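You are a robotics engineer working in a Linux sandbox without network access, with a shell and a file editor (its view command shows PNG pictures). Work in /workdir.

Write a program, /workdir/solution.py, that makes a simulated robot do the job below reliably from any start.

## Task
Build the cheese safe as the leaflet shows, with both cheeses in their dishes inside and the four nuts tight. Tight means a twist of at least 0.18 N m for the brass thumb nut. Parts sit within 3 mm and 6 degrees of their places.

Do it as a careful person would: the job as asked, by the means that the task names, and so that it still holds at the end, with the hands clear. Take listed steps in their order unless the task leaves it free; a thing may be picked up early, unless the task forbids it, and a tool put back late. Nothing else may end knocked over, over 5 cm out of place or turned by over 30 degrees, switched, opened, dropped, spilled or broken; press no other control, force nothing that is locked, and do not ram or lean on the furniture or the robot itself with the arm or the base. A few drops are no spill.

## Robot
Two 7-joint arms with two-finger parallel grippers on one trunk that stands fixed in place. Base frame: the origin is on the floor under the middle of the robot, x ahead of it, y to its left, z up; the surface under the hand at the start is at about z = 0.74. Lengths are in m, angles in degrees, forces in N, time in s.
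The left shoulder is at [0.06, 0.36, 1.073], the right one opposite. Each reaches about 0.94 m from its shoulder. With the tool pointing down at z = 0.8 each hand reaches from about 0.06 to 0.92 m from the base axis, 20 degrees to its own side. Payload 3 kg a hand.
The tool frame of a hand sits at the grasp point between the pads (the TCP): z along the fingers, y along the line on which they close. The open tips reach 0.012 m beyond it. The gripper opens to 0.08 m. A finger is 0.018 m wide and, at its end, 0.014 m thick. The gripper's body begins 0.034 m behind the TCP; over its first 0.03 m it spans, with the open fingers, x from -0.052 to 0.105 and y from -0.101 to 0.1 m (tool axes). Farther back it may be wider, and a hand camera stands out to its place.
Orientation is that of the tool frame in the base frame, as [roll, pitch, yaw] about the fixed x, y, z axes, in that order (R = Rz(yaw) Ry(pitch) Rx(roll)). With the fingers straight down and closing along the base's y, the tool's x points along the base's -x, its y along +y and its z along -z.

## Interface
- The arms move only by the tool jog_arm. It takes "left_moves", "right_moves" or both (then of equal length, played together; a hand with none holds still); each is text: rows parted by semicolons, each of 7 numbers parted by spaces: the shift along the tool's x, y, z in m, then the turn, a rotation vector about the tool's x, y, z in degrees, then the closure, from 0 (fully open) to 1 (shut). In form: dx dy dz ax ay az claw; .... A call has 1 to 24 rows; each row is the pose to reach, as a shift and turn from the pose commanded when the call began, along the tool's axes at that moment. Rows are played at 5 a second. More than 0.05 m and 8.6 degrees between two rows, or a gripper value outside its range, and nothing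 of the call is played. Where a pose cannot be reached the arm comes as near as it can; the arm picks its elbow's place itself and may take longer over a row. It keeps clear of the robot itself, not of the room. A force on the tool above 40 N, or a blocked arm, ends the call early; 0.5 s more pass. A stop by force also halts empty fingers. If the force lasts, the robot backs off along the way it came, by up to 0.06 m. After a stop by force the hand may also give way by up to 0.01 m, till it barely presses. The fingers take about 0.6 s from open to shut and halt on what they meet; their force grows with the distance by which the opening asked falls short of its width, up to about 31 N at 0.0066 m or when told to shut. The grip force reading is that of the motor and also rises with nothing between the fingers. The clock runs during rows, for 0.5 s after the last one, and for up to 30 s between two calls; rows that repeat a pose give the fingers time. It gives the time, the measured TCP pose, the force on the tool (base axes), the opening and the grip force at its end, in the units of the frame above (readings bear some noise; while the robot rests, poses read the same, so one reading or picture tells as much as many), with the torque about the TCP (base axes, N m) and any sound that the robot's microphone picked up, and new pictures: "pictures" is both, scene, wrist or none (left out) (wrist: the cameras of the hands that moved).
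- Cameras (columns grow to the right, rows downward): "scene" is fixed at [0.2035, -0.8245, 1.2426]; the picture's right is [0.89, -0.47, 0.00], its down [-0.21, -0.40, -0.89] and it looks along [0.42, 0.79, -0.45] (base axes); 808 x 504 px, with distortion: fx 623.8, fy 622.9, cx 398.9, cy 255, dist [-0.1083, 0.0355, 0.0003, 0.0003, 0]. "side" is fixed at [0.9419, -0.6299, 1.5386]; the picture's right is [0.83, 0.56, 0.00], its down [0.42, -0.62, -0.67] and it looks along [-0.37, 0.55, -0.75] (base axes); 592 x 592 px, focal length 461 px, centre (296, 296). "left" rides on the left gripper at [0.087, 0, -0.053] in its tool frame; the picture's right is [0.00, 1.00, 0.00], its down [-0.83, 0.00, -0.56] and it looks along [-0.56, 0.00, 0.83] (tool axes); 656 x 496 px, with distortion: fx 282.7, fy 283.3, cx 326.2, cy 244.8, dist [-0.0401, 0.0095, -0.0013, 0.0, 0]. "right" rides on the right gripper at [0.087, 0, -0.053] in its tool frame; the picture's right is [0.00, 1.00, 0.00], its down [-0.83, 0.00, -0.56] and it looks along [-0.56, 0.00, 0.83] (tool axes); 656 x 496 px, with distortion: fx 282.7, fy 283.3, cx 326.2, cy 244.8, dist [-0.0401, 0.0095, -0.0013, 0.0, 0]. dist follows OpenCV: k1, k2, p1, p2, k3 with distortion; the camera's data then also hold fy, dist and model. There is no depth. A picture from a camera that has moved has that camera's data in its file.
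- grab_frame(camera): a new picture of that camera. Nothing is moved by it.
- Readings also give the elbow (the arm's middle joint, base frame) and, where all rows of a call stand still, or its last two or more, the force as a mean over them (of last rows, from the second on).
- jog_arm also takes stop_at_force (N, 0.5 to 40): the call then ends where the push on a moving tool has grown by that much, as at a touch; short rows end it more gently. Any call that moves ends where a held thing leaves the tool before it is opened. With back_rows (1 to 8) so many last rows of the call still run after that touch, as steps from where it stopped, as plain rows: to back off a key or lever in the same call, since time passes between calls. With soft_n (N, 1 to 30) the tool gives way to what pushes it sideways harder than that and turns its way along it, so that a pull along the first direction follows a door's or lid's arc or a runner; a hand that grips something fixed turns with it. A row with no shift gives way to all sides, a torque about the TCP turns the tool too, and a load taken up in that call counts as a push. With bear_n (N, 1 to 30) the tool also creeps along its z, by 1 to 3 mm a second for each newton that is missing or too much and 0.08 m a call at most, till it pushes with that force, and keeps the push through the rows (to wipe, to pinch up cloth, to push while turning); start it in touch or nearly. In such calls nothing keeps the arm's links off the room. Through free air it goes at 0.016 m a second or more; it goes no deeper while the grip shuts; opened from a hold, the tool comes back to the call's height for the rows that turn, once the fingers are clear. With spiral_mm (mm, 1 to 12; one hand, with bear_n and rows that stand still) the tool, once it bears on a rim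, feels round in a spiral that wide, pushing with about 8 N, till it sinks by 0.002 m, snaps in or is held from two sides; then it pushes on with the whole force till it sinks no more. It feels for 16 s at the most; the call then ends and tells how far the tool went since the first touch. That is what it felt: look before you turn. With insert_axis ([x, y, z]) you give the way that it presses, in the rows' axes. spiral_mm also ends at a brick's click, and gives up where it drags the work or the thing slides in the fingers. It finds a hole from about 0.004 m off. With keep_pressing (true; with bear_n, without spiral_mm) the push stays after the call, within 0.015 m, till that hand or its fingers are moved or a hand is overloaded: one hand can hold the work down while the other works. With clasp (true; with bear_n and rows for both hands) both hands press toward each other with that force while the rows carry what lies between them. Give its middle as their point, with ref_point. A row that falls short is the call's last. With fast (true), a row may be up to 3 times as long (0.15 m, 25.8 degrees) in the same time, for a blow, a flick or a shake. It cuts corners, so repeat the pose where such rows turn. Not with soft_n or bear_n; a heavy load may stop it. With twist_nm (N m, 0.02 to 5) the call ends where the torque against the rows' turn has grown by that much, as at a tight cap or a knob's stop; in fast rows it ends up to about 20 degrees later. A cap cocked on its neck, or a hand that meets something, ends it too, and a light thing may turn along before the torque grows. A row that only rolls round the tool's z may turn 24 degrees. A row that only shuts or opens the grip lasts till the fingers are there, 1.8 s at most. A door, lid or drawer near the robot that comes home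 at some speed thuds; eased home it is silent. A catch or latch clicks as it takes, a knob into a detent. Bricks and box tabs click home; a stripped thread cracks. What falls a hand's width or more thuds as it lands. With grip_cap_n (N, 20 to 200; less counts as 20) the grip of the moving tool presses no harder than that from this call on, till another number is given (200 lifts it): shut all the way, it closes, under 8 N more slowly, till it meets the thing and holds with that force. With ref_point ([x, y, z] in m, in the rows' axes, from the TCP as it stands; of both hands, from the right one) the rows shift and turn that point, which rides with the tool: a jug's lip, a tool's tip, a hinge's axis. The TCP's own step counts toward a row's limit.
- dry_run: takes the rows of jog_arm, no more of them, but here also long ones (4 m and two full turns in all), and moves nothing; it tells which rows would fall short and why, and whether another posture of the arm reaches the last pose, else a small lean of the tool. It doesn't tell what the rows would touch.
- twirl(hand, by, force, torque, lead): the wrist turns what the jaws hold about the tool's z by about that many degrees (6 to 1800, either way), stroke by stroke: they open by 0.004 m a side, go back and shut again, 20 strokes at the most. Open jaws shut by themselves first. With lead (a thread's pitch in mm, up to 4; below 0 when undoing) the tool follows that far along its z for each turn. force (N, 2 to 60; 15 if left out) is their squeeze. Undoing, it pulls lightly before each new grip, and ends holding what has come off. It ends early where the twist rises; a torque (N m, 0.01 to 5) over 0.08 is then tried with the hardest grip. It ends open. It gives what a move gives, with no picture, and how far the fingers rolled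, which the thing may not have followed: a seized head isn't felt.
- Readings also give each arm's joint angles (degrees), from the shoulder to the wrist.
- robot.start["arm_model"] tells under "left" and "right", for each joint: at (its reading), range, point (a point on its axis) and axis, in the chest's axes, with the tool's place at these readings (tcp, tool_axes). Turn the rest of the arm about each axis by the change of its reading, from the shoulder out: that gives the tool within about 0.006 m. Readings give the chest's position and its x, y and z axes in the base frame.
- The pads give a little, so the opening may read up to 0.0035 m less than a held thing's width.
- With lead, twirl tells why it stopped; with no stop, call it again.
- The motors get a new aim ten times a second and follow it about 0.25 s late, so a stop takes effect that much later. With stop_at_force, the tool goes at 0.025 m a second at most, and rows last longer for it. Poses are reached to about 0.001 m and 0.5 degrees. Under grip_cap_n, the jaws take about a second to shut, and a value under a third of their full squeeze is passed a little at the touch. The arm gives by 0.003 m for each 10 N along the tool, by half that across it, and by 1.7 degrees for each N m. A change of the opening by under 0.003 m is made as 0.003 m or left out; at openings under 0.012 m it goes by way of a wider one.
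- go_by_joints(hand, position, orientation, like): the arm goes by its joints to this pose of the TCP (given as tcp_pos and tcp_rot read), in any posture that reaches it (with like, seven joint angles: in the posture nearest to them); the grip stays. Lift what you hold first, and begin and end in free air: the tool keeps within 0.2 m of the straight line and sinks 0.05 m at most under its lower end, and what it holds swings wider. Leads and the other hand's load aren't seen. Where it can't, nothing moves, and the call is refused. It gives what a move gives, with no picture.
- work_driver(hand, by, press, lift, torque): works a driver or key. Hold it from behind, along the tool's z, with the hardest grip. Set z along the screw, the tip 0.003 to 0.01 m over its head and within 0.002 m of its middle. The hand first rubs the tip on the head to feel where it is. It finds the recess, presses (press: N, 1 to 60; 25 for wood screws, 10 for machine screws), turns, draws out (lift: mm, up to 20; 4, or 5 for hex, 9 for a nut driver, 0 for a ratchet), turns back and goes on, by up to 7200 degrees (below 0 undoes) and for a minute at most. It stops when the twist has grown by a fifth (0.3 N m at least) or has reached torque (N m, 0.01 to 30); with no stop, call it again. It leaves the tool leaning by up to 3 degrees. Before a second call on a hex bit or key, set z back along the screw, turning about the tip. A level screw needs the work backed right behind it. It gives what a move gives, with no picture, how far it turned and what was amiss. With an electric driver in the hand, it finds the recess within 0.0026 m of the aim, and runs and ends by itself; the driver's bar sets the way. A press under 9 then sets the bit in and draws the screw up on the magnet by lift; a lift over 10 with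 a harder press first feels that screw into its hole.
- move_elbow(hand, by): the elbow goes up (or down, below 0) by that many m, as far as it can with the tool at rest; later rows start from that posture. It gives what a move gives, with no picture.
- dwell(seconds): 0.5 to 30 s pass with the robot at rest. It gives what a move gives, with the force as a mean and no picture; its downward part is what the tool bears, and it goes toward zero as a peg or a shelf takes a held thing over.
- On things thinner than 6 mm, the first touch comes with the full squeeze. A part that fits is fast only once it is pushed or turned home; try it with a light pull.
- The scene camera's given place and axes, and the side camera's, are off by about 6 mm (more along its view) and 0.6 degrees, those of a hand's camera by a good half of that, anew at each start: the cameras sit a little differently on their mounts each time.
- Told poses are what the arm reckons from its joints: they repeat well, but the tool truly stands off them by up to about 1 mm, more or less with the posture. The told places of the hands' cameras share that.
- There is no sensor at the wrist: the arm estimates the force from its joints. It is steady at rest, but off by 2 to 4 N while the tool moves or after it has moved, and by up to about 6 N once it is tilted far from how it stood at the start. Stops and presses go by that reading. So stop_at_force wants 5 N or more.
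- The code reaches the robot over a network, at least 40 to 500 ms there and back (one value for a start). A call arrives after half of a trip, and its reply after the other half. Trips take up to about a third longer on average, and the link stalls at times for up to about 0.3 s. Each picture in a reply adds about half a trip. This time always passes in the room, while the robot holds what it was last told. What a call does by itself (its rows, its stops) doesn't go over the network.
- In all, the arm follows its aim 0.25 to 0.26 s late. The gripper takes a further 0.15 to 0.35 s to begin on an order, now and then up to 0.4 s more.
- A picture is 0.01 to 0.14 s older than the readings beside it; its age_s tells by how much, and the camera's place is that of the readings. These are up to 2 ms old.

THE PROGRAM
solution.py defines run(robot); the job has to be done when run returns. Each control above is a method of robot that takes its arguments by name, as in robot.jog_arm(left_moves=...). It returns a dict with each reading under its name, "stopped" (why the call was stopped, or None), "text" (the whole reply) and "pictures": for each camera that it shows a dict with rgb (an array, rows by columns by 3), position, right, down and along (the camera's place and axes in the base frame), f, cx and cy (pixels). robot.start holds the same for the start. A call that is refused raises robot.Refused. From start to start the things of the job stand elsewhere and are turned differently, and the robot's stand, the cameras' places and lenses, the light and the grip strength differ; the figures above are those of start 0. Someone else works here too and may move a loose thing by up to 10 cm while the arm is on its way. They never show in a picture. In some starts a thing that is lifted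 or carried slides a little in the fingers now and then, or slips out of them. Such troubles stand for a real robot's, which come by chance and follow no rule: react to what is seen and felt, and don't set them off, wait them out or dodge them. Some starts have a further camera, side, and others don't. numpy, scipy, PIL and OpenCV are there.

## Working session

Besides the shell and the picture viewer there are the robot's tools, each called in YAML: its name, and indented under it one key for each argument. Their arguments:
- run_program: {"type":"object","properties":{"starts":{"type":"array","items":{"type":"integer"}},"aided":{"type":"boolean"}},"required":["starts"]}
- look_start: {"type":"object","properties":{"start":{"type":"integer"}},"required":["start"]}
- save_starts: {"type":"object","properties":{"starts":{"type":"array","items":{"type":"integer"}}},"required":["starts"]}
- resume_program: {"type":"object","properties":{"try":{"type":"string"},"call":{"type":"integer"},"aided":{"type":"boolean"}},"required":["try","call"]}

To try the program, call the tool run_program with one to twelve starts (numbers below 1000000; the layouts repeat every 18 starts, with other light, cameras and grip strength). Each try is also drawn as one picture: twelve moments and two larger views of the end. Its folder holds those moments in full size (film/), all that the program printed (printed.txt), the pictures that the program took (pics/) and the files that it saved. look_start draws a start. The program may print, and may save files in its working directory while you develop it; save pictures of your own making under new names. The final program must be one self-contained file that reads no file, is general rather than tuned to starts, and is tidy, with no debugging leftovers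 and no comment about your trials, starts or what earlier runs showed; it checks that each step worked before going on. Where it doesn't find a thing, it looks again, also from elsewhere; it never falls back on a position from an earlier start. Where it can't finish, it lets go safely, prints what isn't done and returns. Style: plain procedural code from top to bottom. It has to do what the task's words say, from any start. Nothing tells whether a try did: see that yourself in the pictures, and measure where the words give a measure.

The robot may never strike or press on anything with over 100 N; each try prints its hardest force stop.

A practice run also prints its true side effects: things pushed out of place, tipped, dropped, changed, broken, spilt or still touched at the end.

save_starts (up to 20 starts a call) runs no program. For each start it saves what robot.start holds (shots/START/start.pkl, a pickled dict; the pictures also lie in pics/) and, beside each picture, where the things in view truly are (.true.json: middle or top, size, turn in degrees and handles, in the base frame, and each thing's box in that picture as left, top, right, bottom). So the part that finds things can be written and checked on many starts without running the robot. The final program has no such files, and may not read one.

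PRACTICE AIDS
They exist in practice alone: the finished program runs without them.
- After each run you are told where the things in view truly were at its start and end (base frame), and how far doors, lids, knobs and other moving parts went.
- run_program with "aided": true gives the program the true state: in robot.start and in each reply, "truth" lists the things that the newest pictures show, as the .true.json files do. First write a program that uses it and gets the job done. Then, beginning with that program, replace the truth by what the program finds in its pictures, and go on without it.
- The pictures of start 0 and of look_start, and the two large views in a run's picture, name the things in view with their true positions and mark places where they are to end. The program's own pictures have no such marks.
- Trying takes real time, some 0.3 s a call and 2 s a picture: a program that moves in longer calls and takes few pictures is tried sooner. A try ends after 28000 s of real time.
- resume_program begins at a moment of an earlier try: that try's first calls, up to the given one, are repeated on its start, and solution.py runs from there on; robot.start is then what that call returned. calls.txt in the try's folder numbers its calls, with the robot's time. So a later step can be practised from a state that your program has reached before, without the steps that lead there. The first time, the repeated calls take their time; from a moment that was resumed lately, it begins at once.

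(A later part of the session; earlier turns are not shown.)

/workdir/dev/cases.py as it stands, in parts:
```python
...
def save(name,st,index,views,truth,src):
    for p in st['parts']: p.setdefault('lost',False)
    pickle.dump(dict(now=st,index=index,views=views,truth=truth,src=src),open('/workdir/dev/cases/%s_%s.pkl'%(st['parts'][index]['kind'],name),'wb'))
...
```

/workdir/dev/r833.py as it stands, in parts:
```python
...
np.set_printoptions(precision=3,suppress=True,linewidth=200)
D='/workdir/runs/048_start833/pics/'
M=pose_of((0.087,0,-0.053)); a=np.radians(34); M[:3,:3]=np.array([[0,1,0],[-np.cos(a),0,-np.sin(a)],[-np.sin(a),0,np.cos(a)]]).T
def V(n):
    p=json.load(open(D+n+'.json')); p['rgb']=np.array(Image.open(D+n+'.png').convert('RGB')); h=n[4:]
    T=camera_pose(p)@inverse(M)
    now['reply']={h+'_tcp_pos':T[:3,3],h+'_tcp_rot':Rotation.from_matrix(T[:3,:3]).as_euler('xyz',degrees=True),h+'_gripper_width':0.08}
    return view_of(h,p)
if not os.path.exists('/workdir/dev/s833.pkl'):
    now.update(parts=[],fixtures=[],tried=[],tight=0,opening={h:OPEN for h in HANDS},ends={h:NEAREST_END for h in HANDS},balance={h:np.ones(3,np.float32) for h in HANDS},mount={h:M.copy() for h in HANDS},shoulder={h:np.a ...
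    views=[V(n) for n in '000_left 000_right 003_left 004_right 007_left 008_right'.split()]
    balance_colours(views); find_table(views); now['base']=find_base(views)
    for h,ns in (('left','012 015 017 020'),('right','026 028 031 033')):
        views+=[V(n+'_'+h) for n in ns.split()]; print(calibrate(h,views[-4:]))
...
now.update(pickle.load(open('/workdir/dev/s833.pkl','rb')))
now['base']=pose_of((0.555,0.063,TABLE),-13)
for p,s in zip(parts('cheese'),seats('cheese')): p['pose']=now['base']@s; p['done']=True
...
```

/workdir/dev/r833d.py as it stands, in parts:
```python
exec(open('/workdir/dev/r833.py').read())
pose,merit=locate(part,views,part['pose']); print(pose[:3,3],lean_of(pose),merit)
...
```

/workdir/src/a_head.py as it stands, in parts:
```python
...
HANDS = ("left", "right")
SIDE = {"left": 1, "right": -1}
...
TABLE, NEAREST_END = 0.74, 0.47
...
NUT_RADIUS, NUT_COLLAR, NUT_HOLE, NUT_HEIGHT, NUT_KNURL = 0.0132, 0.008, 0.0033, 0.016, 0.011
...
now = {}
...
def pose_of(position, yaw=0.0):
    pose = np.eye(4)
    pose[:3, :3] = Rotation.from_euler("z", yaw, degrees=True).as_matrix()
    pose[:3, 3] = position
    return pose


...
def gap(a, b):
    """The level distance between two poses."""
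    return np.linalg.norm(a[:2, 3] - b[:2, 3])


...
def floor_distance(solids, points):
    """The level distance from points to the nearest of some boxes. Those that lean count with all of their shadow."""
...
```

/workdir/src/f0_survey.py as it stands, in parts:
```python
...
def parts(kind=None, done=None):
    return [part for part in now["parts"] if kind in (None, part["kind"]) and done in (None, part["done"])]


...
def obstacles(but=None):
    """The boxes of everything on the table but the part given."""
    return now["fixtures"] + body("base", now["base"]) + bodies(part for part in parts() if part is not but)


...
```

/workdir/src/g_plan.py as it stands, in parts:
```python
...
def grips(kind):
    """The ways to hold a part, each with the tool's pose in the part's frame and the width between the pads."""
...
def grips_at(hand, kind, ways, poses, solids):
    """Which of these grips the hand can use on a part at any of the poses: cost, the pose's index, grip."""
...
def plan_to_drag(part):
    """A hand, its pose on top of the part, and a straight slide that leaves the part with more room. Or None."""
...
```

```bash
cd /workdir && cmp solution.py runs/049_start846/solution.py && echo "solution = tested"; for s in 838 839 845; do echo == $s; cat runs/049_start$s/printed.txt; ls runs/049_start$s/film | tr '\n' ' '; ls runs/049_start$s/pics | grep png | tr '\n' ' '; echo; done; tail -n 45 runs/049_start838/calls.txt | tr '\n' ';'
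```

```text
solution = tested
== 838
Looking for a lost nut.
Looking for a lost panel.
Not done: thumb nuts, tightening 1 of the nuts
00_0s.png 01_25s.png 02_90s.png 03_121s.png 04_185s.png 05_234s.png 06_329s.png 07_410s.png 08_565s.png 09_828s.png 10_1191s.png 11_1283s.png 000_left.png 000_right.png 000_scene.png 000_side.png 003_left.png 004_right.png 007_left.png 008_right.png 012_left.png 015_left.png 017_left.png 020_left.png 025_right.png 028_right.png 030_right.png 033_right.png 039_left.png 048_left.png 058_left.png 067_left.png 073_right.png 075_right.png 077_right.png 080_right.png 084_right.png 092_right.png 099_right.png 101_right.png 109_right.png 116_right.png 120_left.png 127_left.png 136_left.png 138_left.png 140_left.png 148_left.png 156_left.png 158_left.png 160_left.png 168_left.png 176_left.png 178_left.png 180_left.png 189_left.png 196_left.png 199_left.png 206_left.png 215_left.png 217_left.png 225_left.png 234_left.png 236_left.png 243_left.png 252_left.png 254_left.png 256_left.png 259_left.png 262_left.png 264_left.png 272_left.png 280_left.png 284_right.png 288_right.png 295_right.png 302_right.png 304_right.png 311_right.png 317_right.png 330_right.png 332_right.png 339_right.png 345_right.png 356_right.png 359_right.png 366_right.png 372_right.png 383_right.png 391_right.png 399_right.png 406_right.png 
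== 839
Looking for a lost cheese.
The cheese safe is built.
00_0s.png 01_28s.png 02_100s.png 03_159s.png 04_225s.png 05_283s.png 06_390s.png 07_482s.png 08_718s.png 09_969s.png 10_1363s.png 11_1457s.png 000_left.png 000_right.png 000_scene.png 000_side.png 003_left.png 004_right.png 007_left.png 008_right.png 012_left.png 015_left.png 017_left.png 020_left.png 026_right.png 028_right.png 031_right.png 033_right.png 039_left.png 041_left.png 044_left.png 048_left.png 055_left.png 063_left.png 070_left.png 074_right.png 082_right.png 089_right.png 095_left.png 103_left.png 111_left.png 113_left.png 118_left.png 126_left.png 134_left.png 136_left.png 138_left.png 146_left.png 154_left.png 156_left.png 158_left.png 167_left.png 175_left.png 178_left.png 185_left.png 194_left.png 196_left.png 204_left.png 213_left.png 215_left.png 222_left.png 231_left.png 233_left.png 241_left.png 250_left.png 253_right.png 257_right.png 265_right.png 271_right.png 277_left.png 284_left.png 290_left.png 303_left.png 305_left.png 312_left.png 318_left.png 329_left.png 332_right.png 340_right.png 346_right.png 357_right.png 359_right.png 366_right.png 373_right.png 379_right.png 390_right.png 397_right.png 404_right.png 411_right.png 419_right.png 
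== 845
A part has slipped out of the fingers.
Looking for a lost cheese.
Looking for a lost roof.
The cheese safe is built.
00_0s.png 01_38s.png 02_109s.png 03_157s.png 04_224s.png 05_346s.png 06_430s.png 07_599s.png 08_896s.png 09_1193s.png 10_1395s.png 11_1589s.png 000_left.png 000_right.png 000_scene.png 000_side.png 003_left.png 004_right.png 007_left.png 008_right.png 012_left.png 015_left.png 017_left.png 020_left.png 025_right.png 028_right.png 031_right.png 033_right.png 039_left.png 048_left.png 062_right.png 072_right.png 080_left.png 089_left.png 100_left.png 109_left.png 116_left.png 120_right.png 132_right.png 134_right.png 140_right.png 144_right.png 152_right.png 158_right.png 162_left.png 169_left.png 177_left.png 179_left.png 181_left.png 189_left.png 197_left.png 199_left.png 201_left.png 209_left.png 216_left.png 219_left.png 221_left.png 229_left.png 237_left.png 239_left.png 247_left.png 255_left.png 257_left.png 265_left.png 273_left.png 276_left.png 283_left.png 292_left.png 294_left.png 301_left.png 310_left.png 314_right.png 318_right.png 320_right.png 323_right.png 326_right.png 329_right.png 331_right.png 339_right.png 345_right.png 347_right.png 354_right.png 361_right.png 369_right.png 380_right.png 384_left.png 391_left.png 397_left.png 408_left.png 411_right.png 419_right.png 425_right.png 436_right.png 438_right.png 445_right.png 452_right.png 463_right.png 470_right.png 477_right.png 484_right.png 492_right.png 
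313 965.6 s grab_frame;314 967.7 s jog_arm;315 969.3 s jog_arm;316 971.0 s jog_arm;317 972.4 s jog_arm;318 973.2 s jog_arm;319 977.6 s jog_arm;320 977.7 s grab_frame;321 979.6 s jog_arm;322 982.2 s jog_arm;323 984.0 s jog_arm;324 985.2 s jog_arm;325 987.1 s jog_arm;326 987.2 s grab_frame;327 989.1 s jog_arm;328 990.5 s jog_arm;329 1056.0 s twirl;330 1118.9 s twirl;331 1154.7 s twirl;332 1156.0 s jog_arm;333 1157.0 s jog_arm;334 1158.8 s jog_arm;335 1158.9 s grab_frame;336 1190.7 s jog_arm;337 1192.1 s jog_arm;338 1227.3 s twirl;339 1228.7 s jog_arm;340 1229.7 s jog_arm;341 1231.3 s jog_arm;342 1231.3 s grab_frame;343 1233.1 s jog_arm;344 1234.7 s jog_arm;345 1251.8 s twirl;346 1253.4 s jog_arm;347 1254.6 s jog_arm;348 1256.2 s jog_arm;349 1256.2 s grab_frame;350 1259.6 s jog_arm;351 1261.2 s jog_arm;352 1275.4 s twirl;353 1276.8 s jog_arm;354 1278.0 s jog_arm;355 1279.8 s jog_arm;356 1279.9 s grab_frame;357 1283.4 s jog_arm;
```

View /workdir/runs/049_start839/film.png

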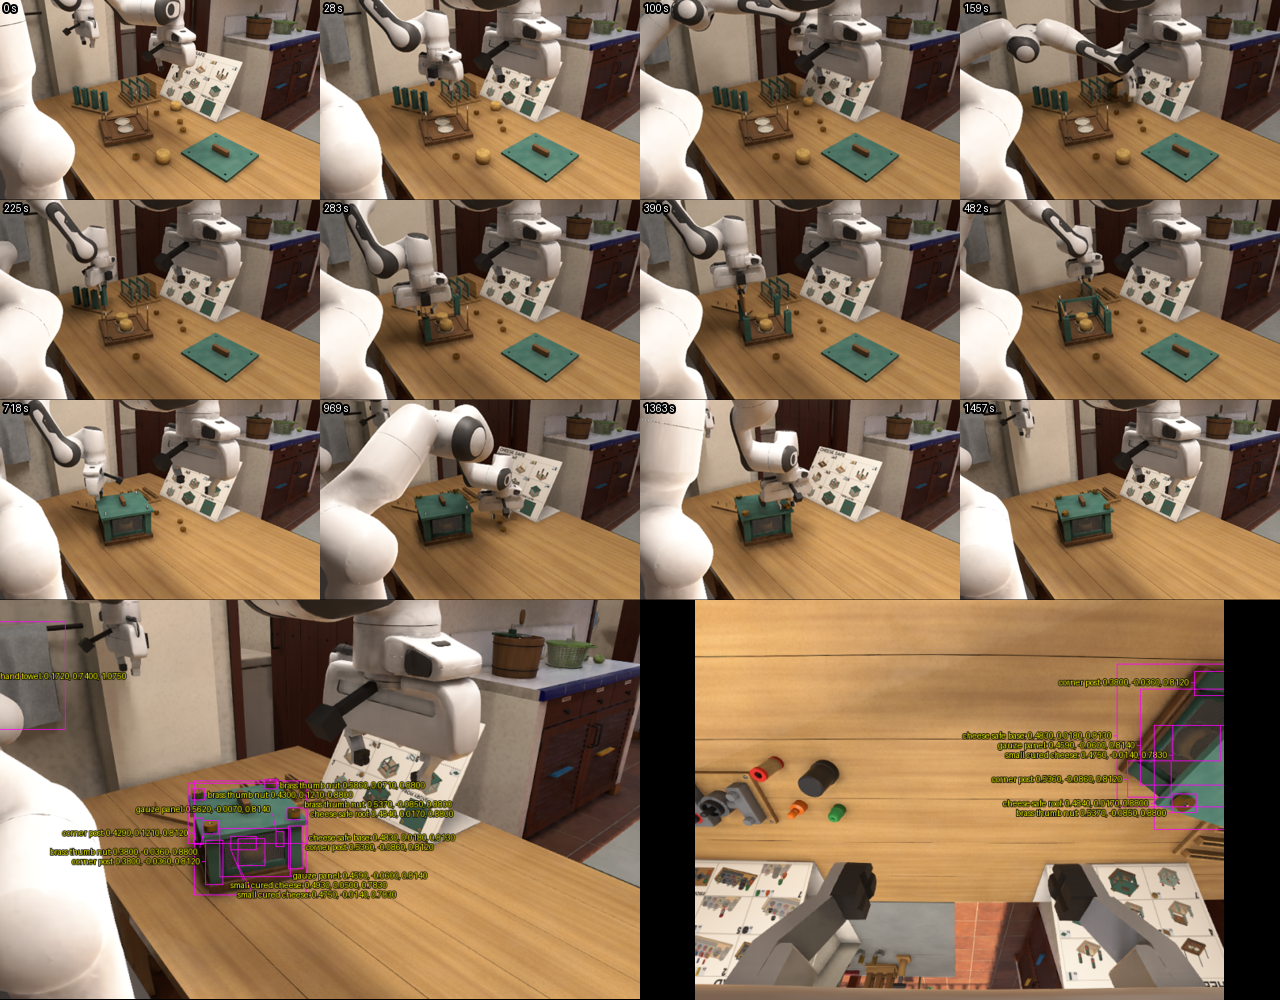

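View /workdir/runs/049_start838/film.png

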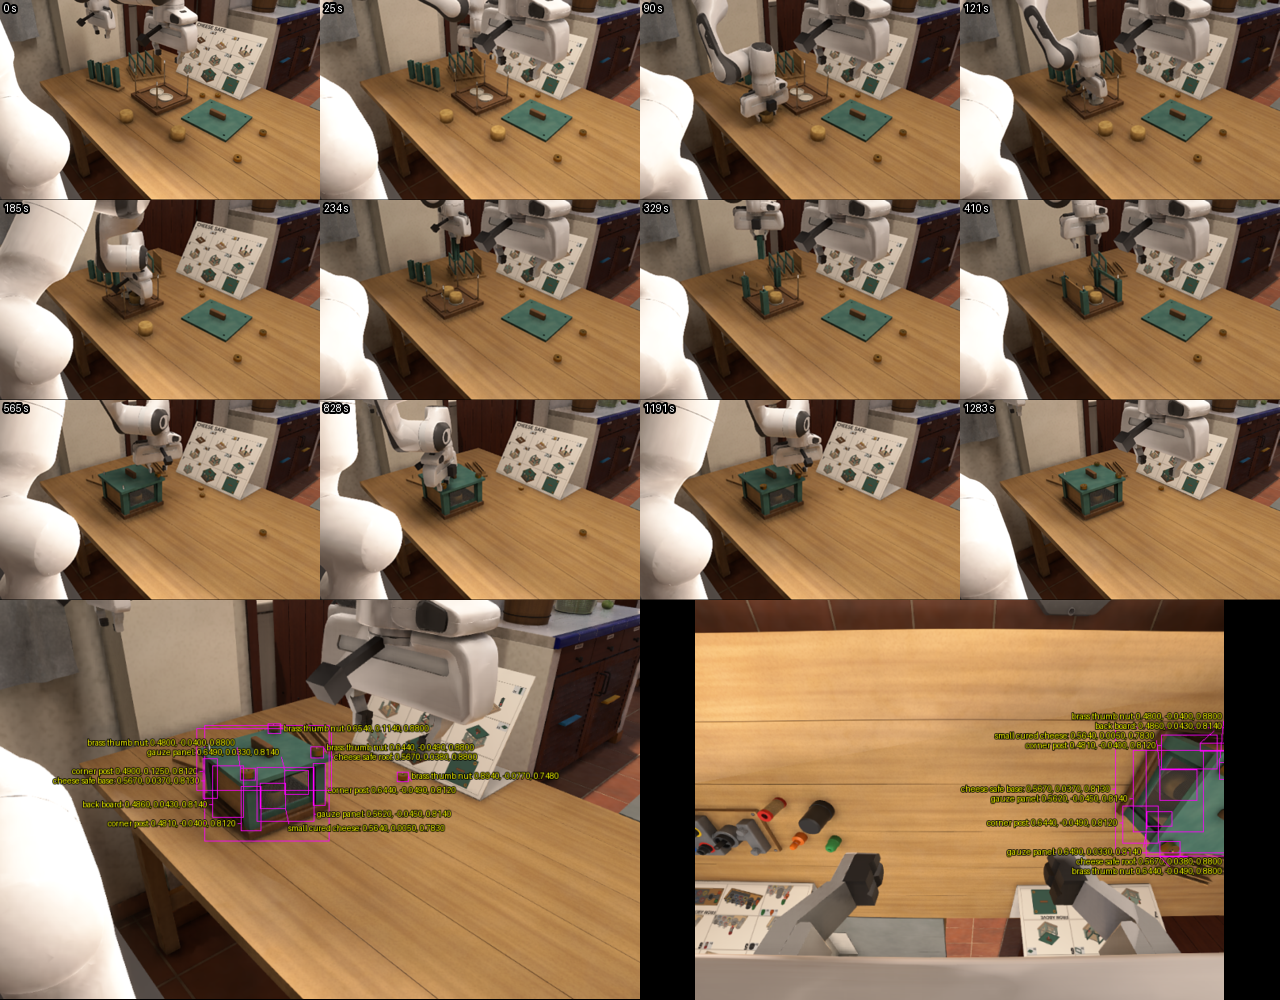

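View /workdir/runs/049_start845/film.png

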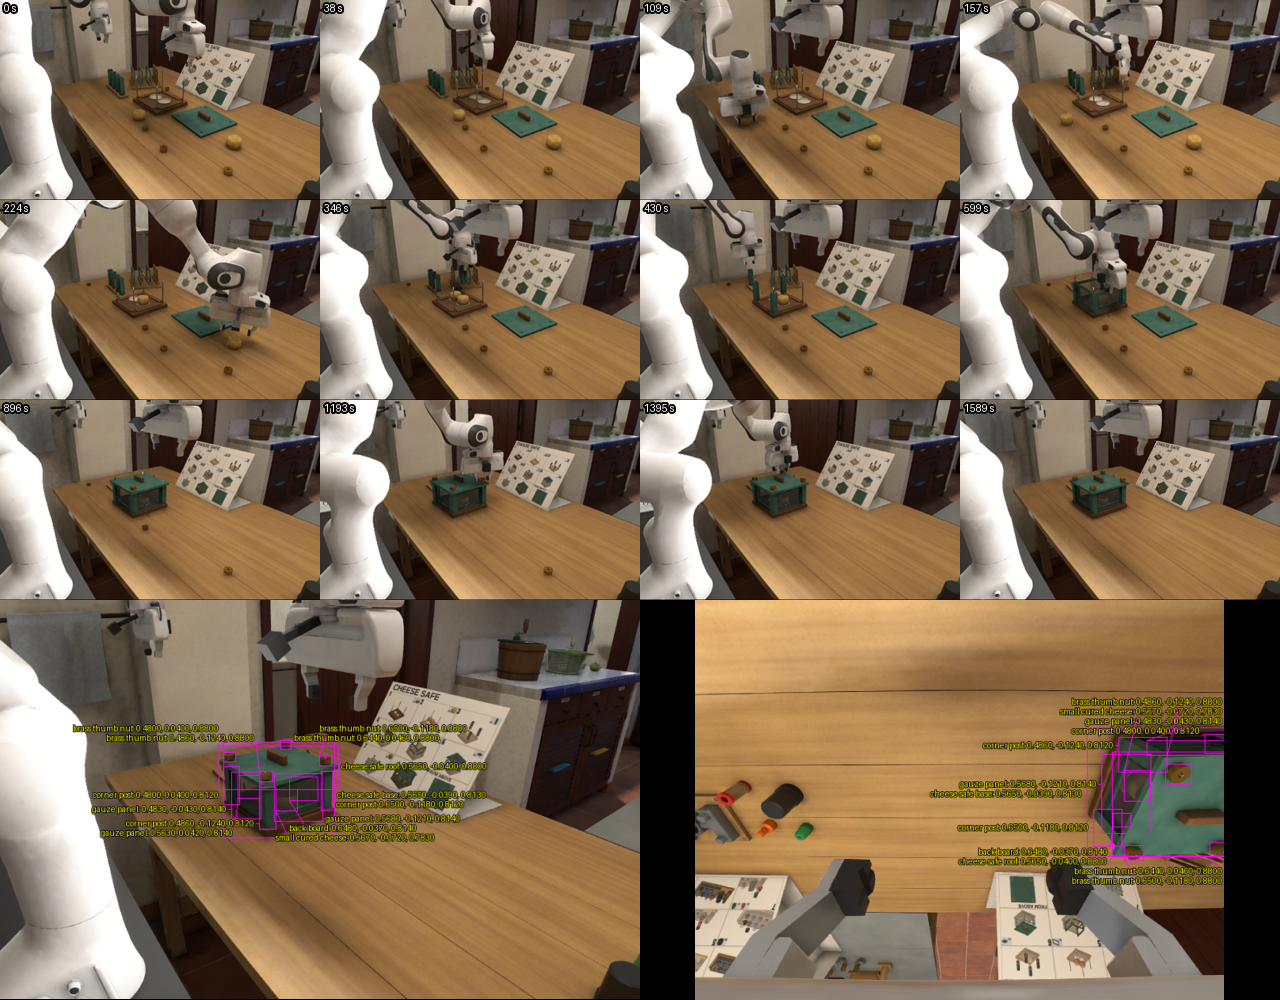

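```bash
cd /workdir && grep -v -E "^[0-9]+ [0-9.]+ s [a-z_]+$" runs/049_start845/calls.txt | head; python -c "
from PIL import Image, ImageDraw
names=[('839','185_left'),('839','194_left'),('839','250_left'),('839','253_right'),('838','073_right'),('838','075_right')]
W=Image.new('RGB',(656*3,496*2))
for i,(s,n) in enumerate(names):
    im=Image.open(f'runs/049_start{s}/pics/{n}.png').convert('RGB'); ImageDraw.Draw(im).text((5,5),s+' '+n,fill='yellow'); W.paste(im,(656*(i%3),496*(i//3)))
W.resize((1640,827)).save('m839.png')"
cat > dev/r838.py <<'EOF'
src=open('/workdir/dev/r833.py').read().split("now['base']=pose_of((0.555")[0].replace('048_start833','049_start838').replace('s833','s838').replace('026 028 031 033','025 028 030 033')
exec(src)
now['base']=pose_of((0.567,0.037,TABLE),-93)
part=min(parts('nut'),key=lambda p:gap(p['pose'],pose_of((0.9,-0.174,0)))); part['pose']=pose_of((0.894,-0.077,TABLE+NUT_HEIGHT))
now['parts']=[part]
now['reply']={k:v for h in HANDS for k,v in ((h+'_tcp_pos',[0.45,0.3*SIDE[h],1.02]),(h+'_tcp_rot',[180,0,180]),(h+'_gripper_width',0.08))}
print('to leaflet',floor_distance(now['fixtures'][:3],part['pose'][None,:3,3]))
for name,solids in (('with leaflet',obstacles(part)),('bare table',[])):
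    print(name,[len(grips_at(h,'nut',grips('nut'),[part['pose']],solids)) for h in HANDS])
print('drag',plan_to_drag(part))
EOF
OMP_NUM_THREADS=1 timeout 150 python dev/r838.py
```

```text
True
True
True
to leaflet [0.055]
with leaflet [0, 1]
bare table [0, 2]
drag None
```

View /workdir/m839.png

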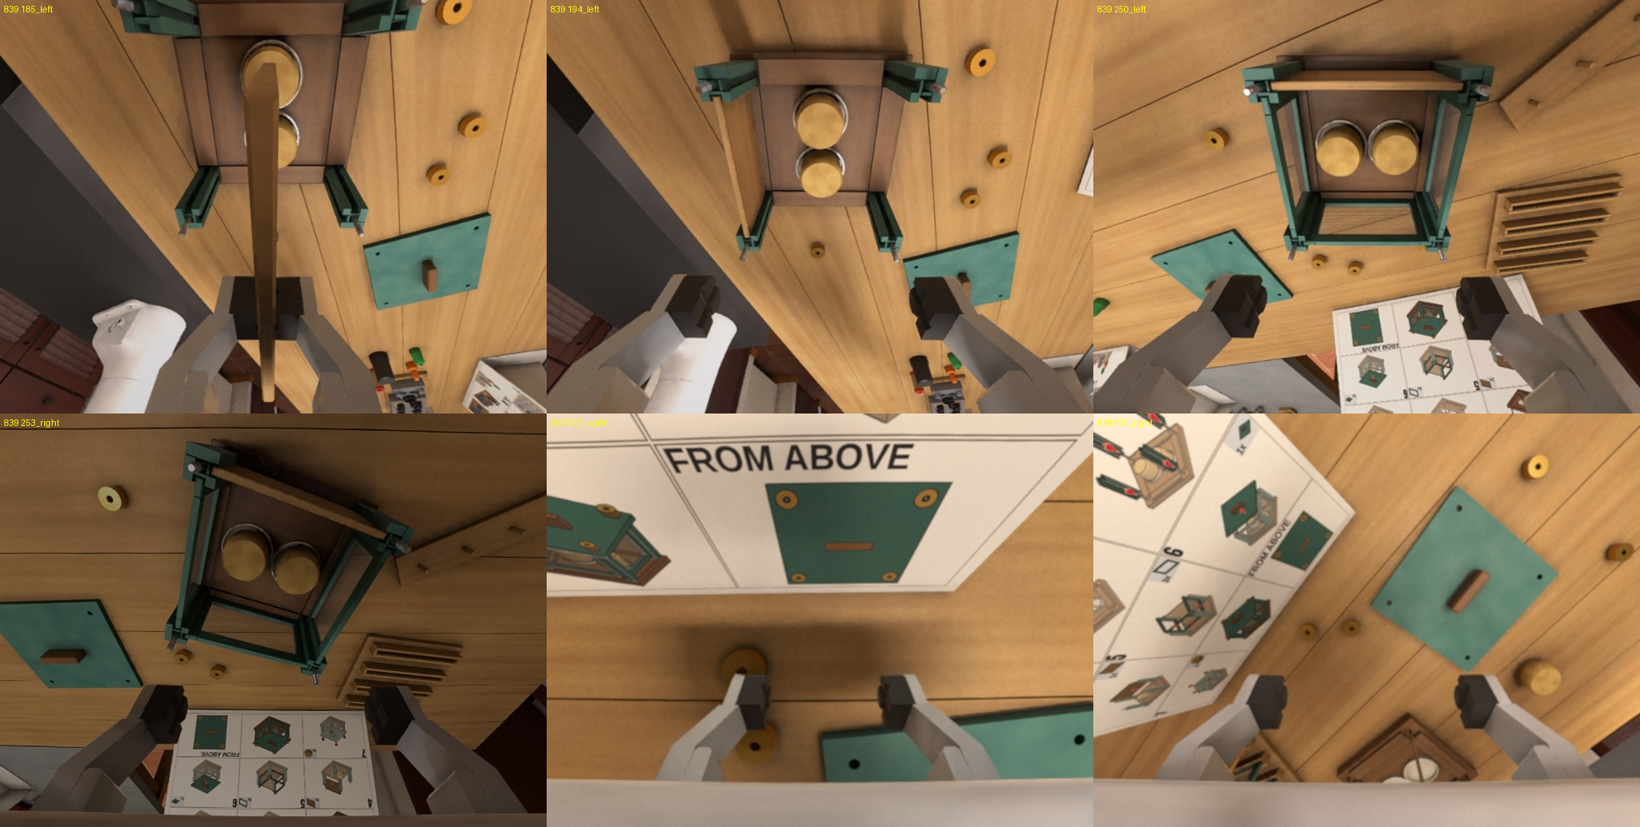

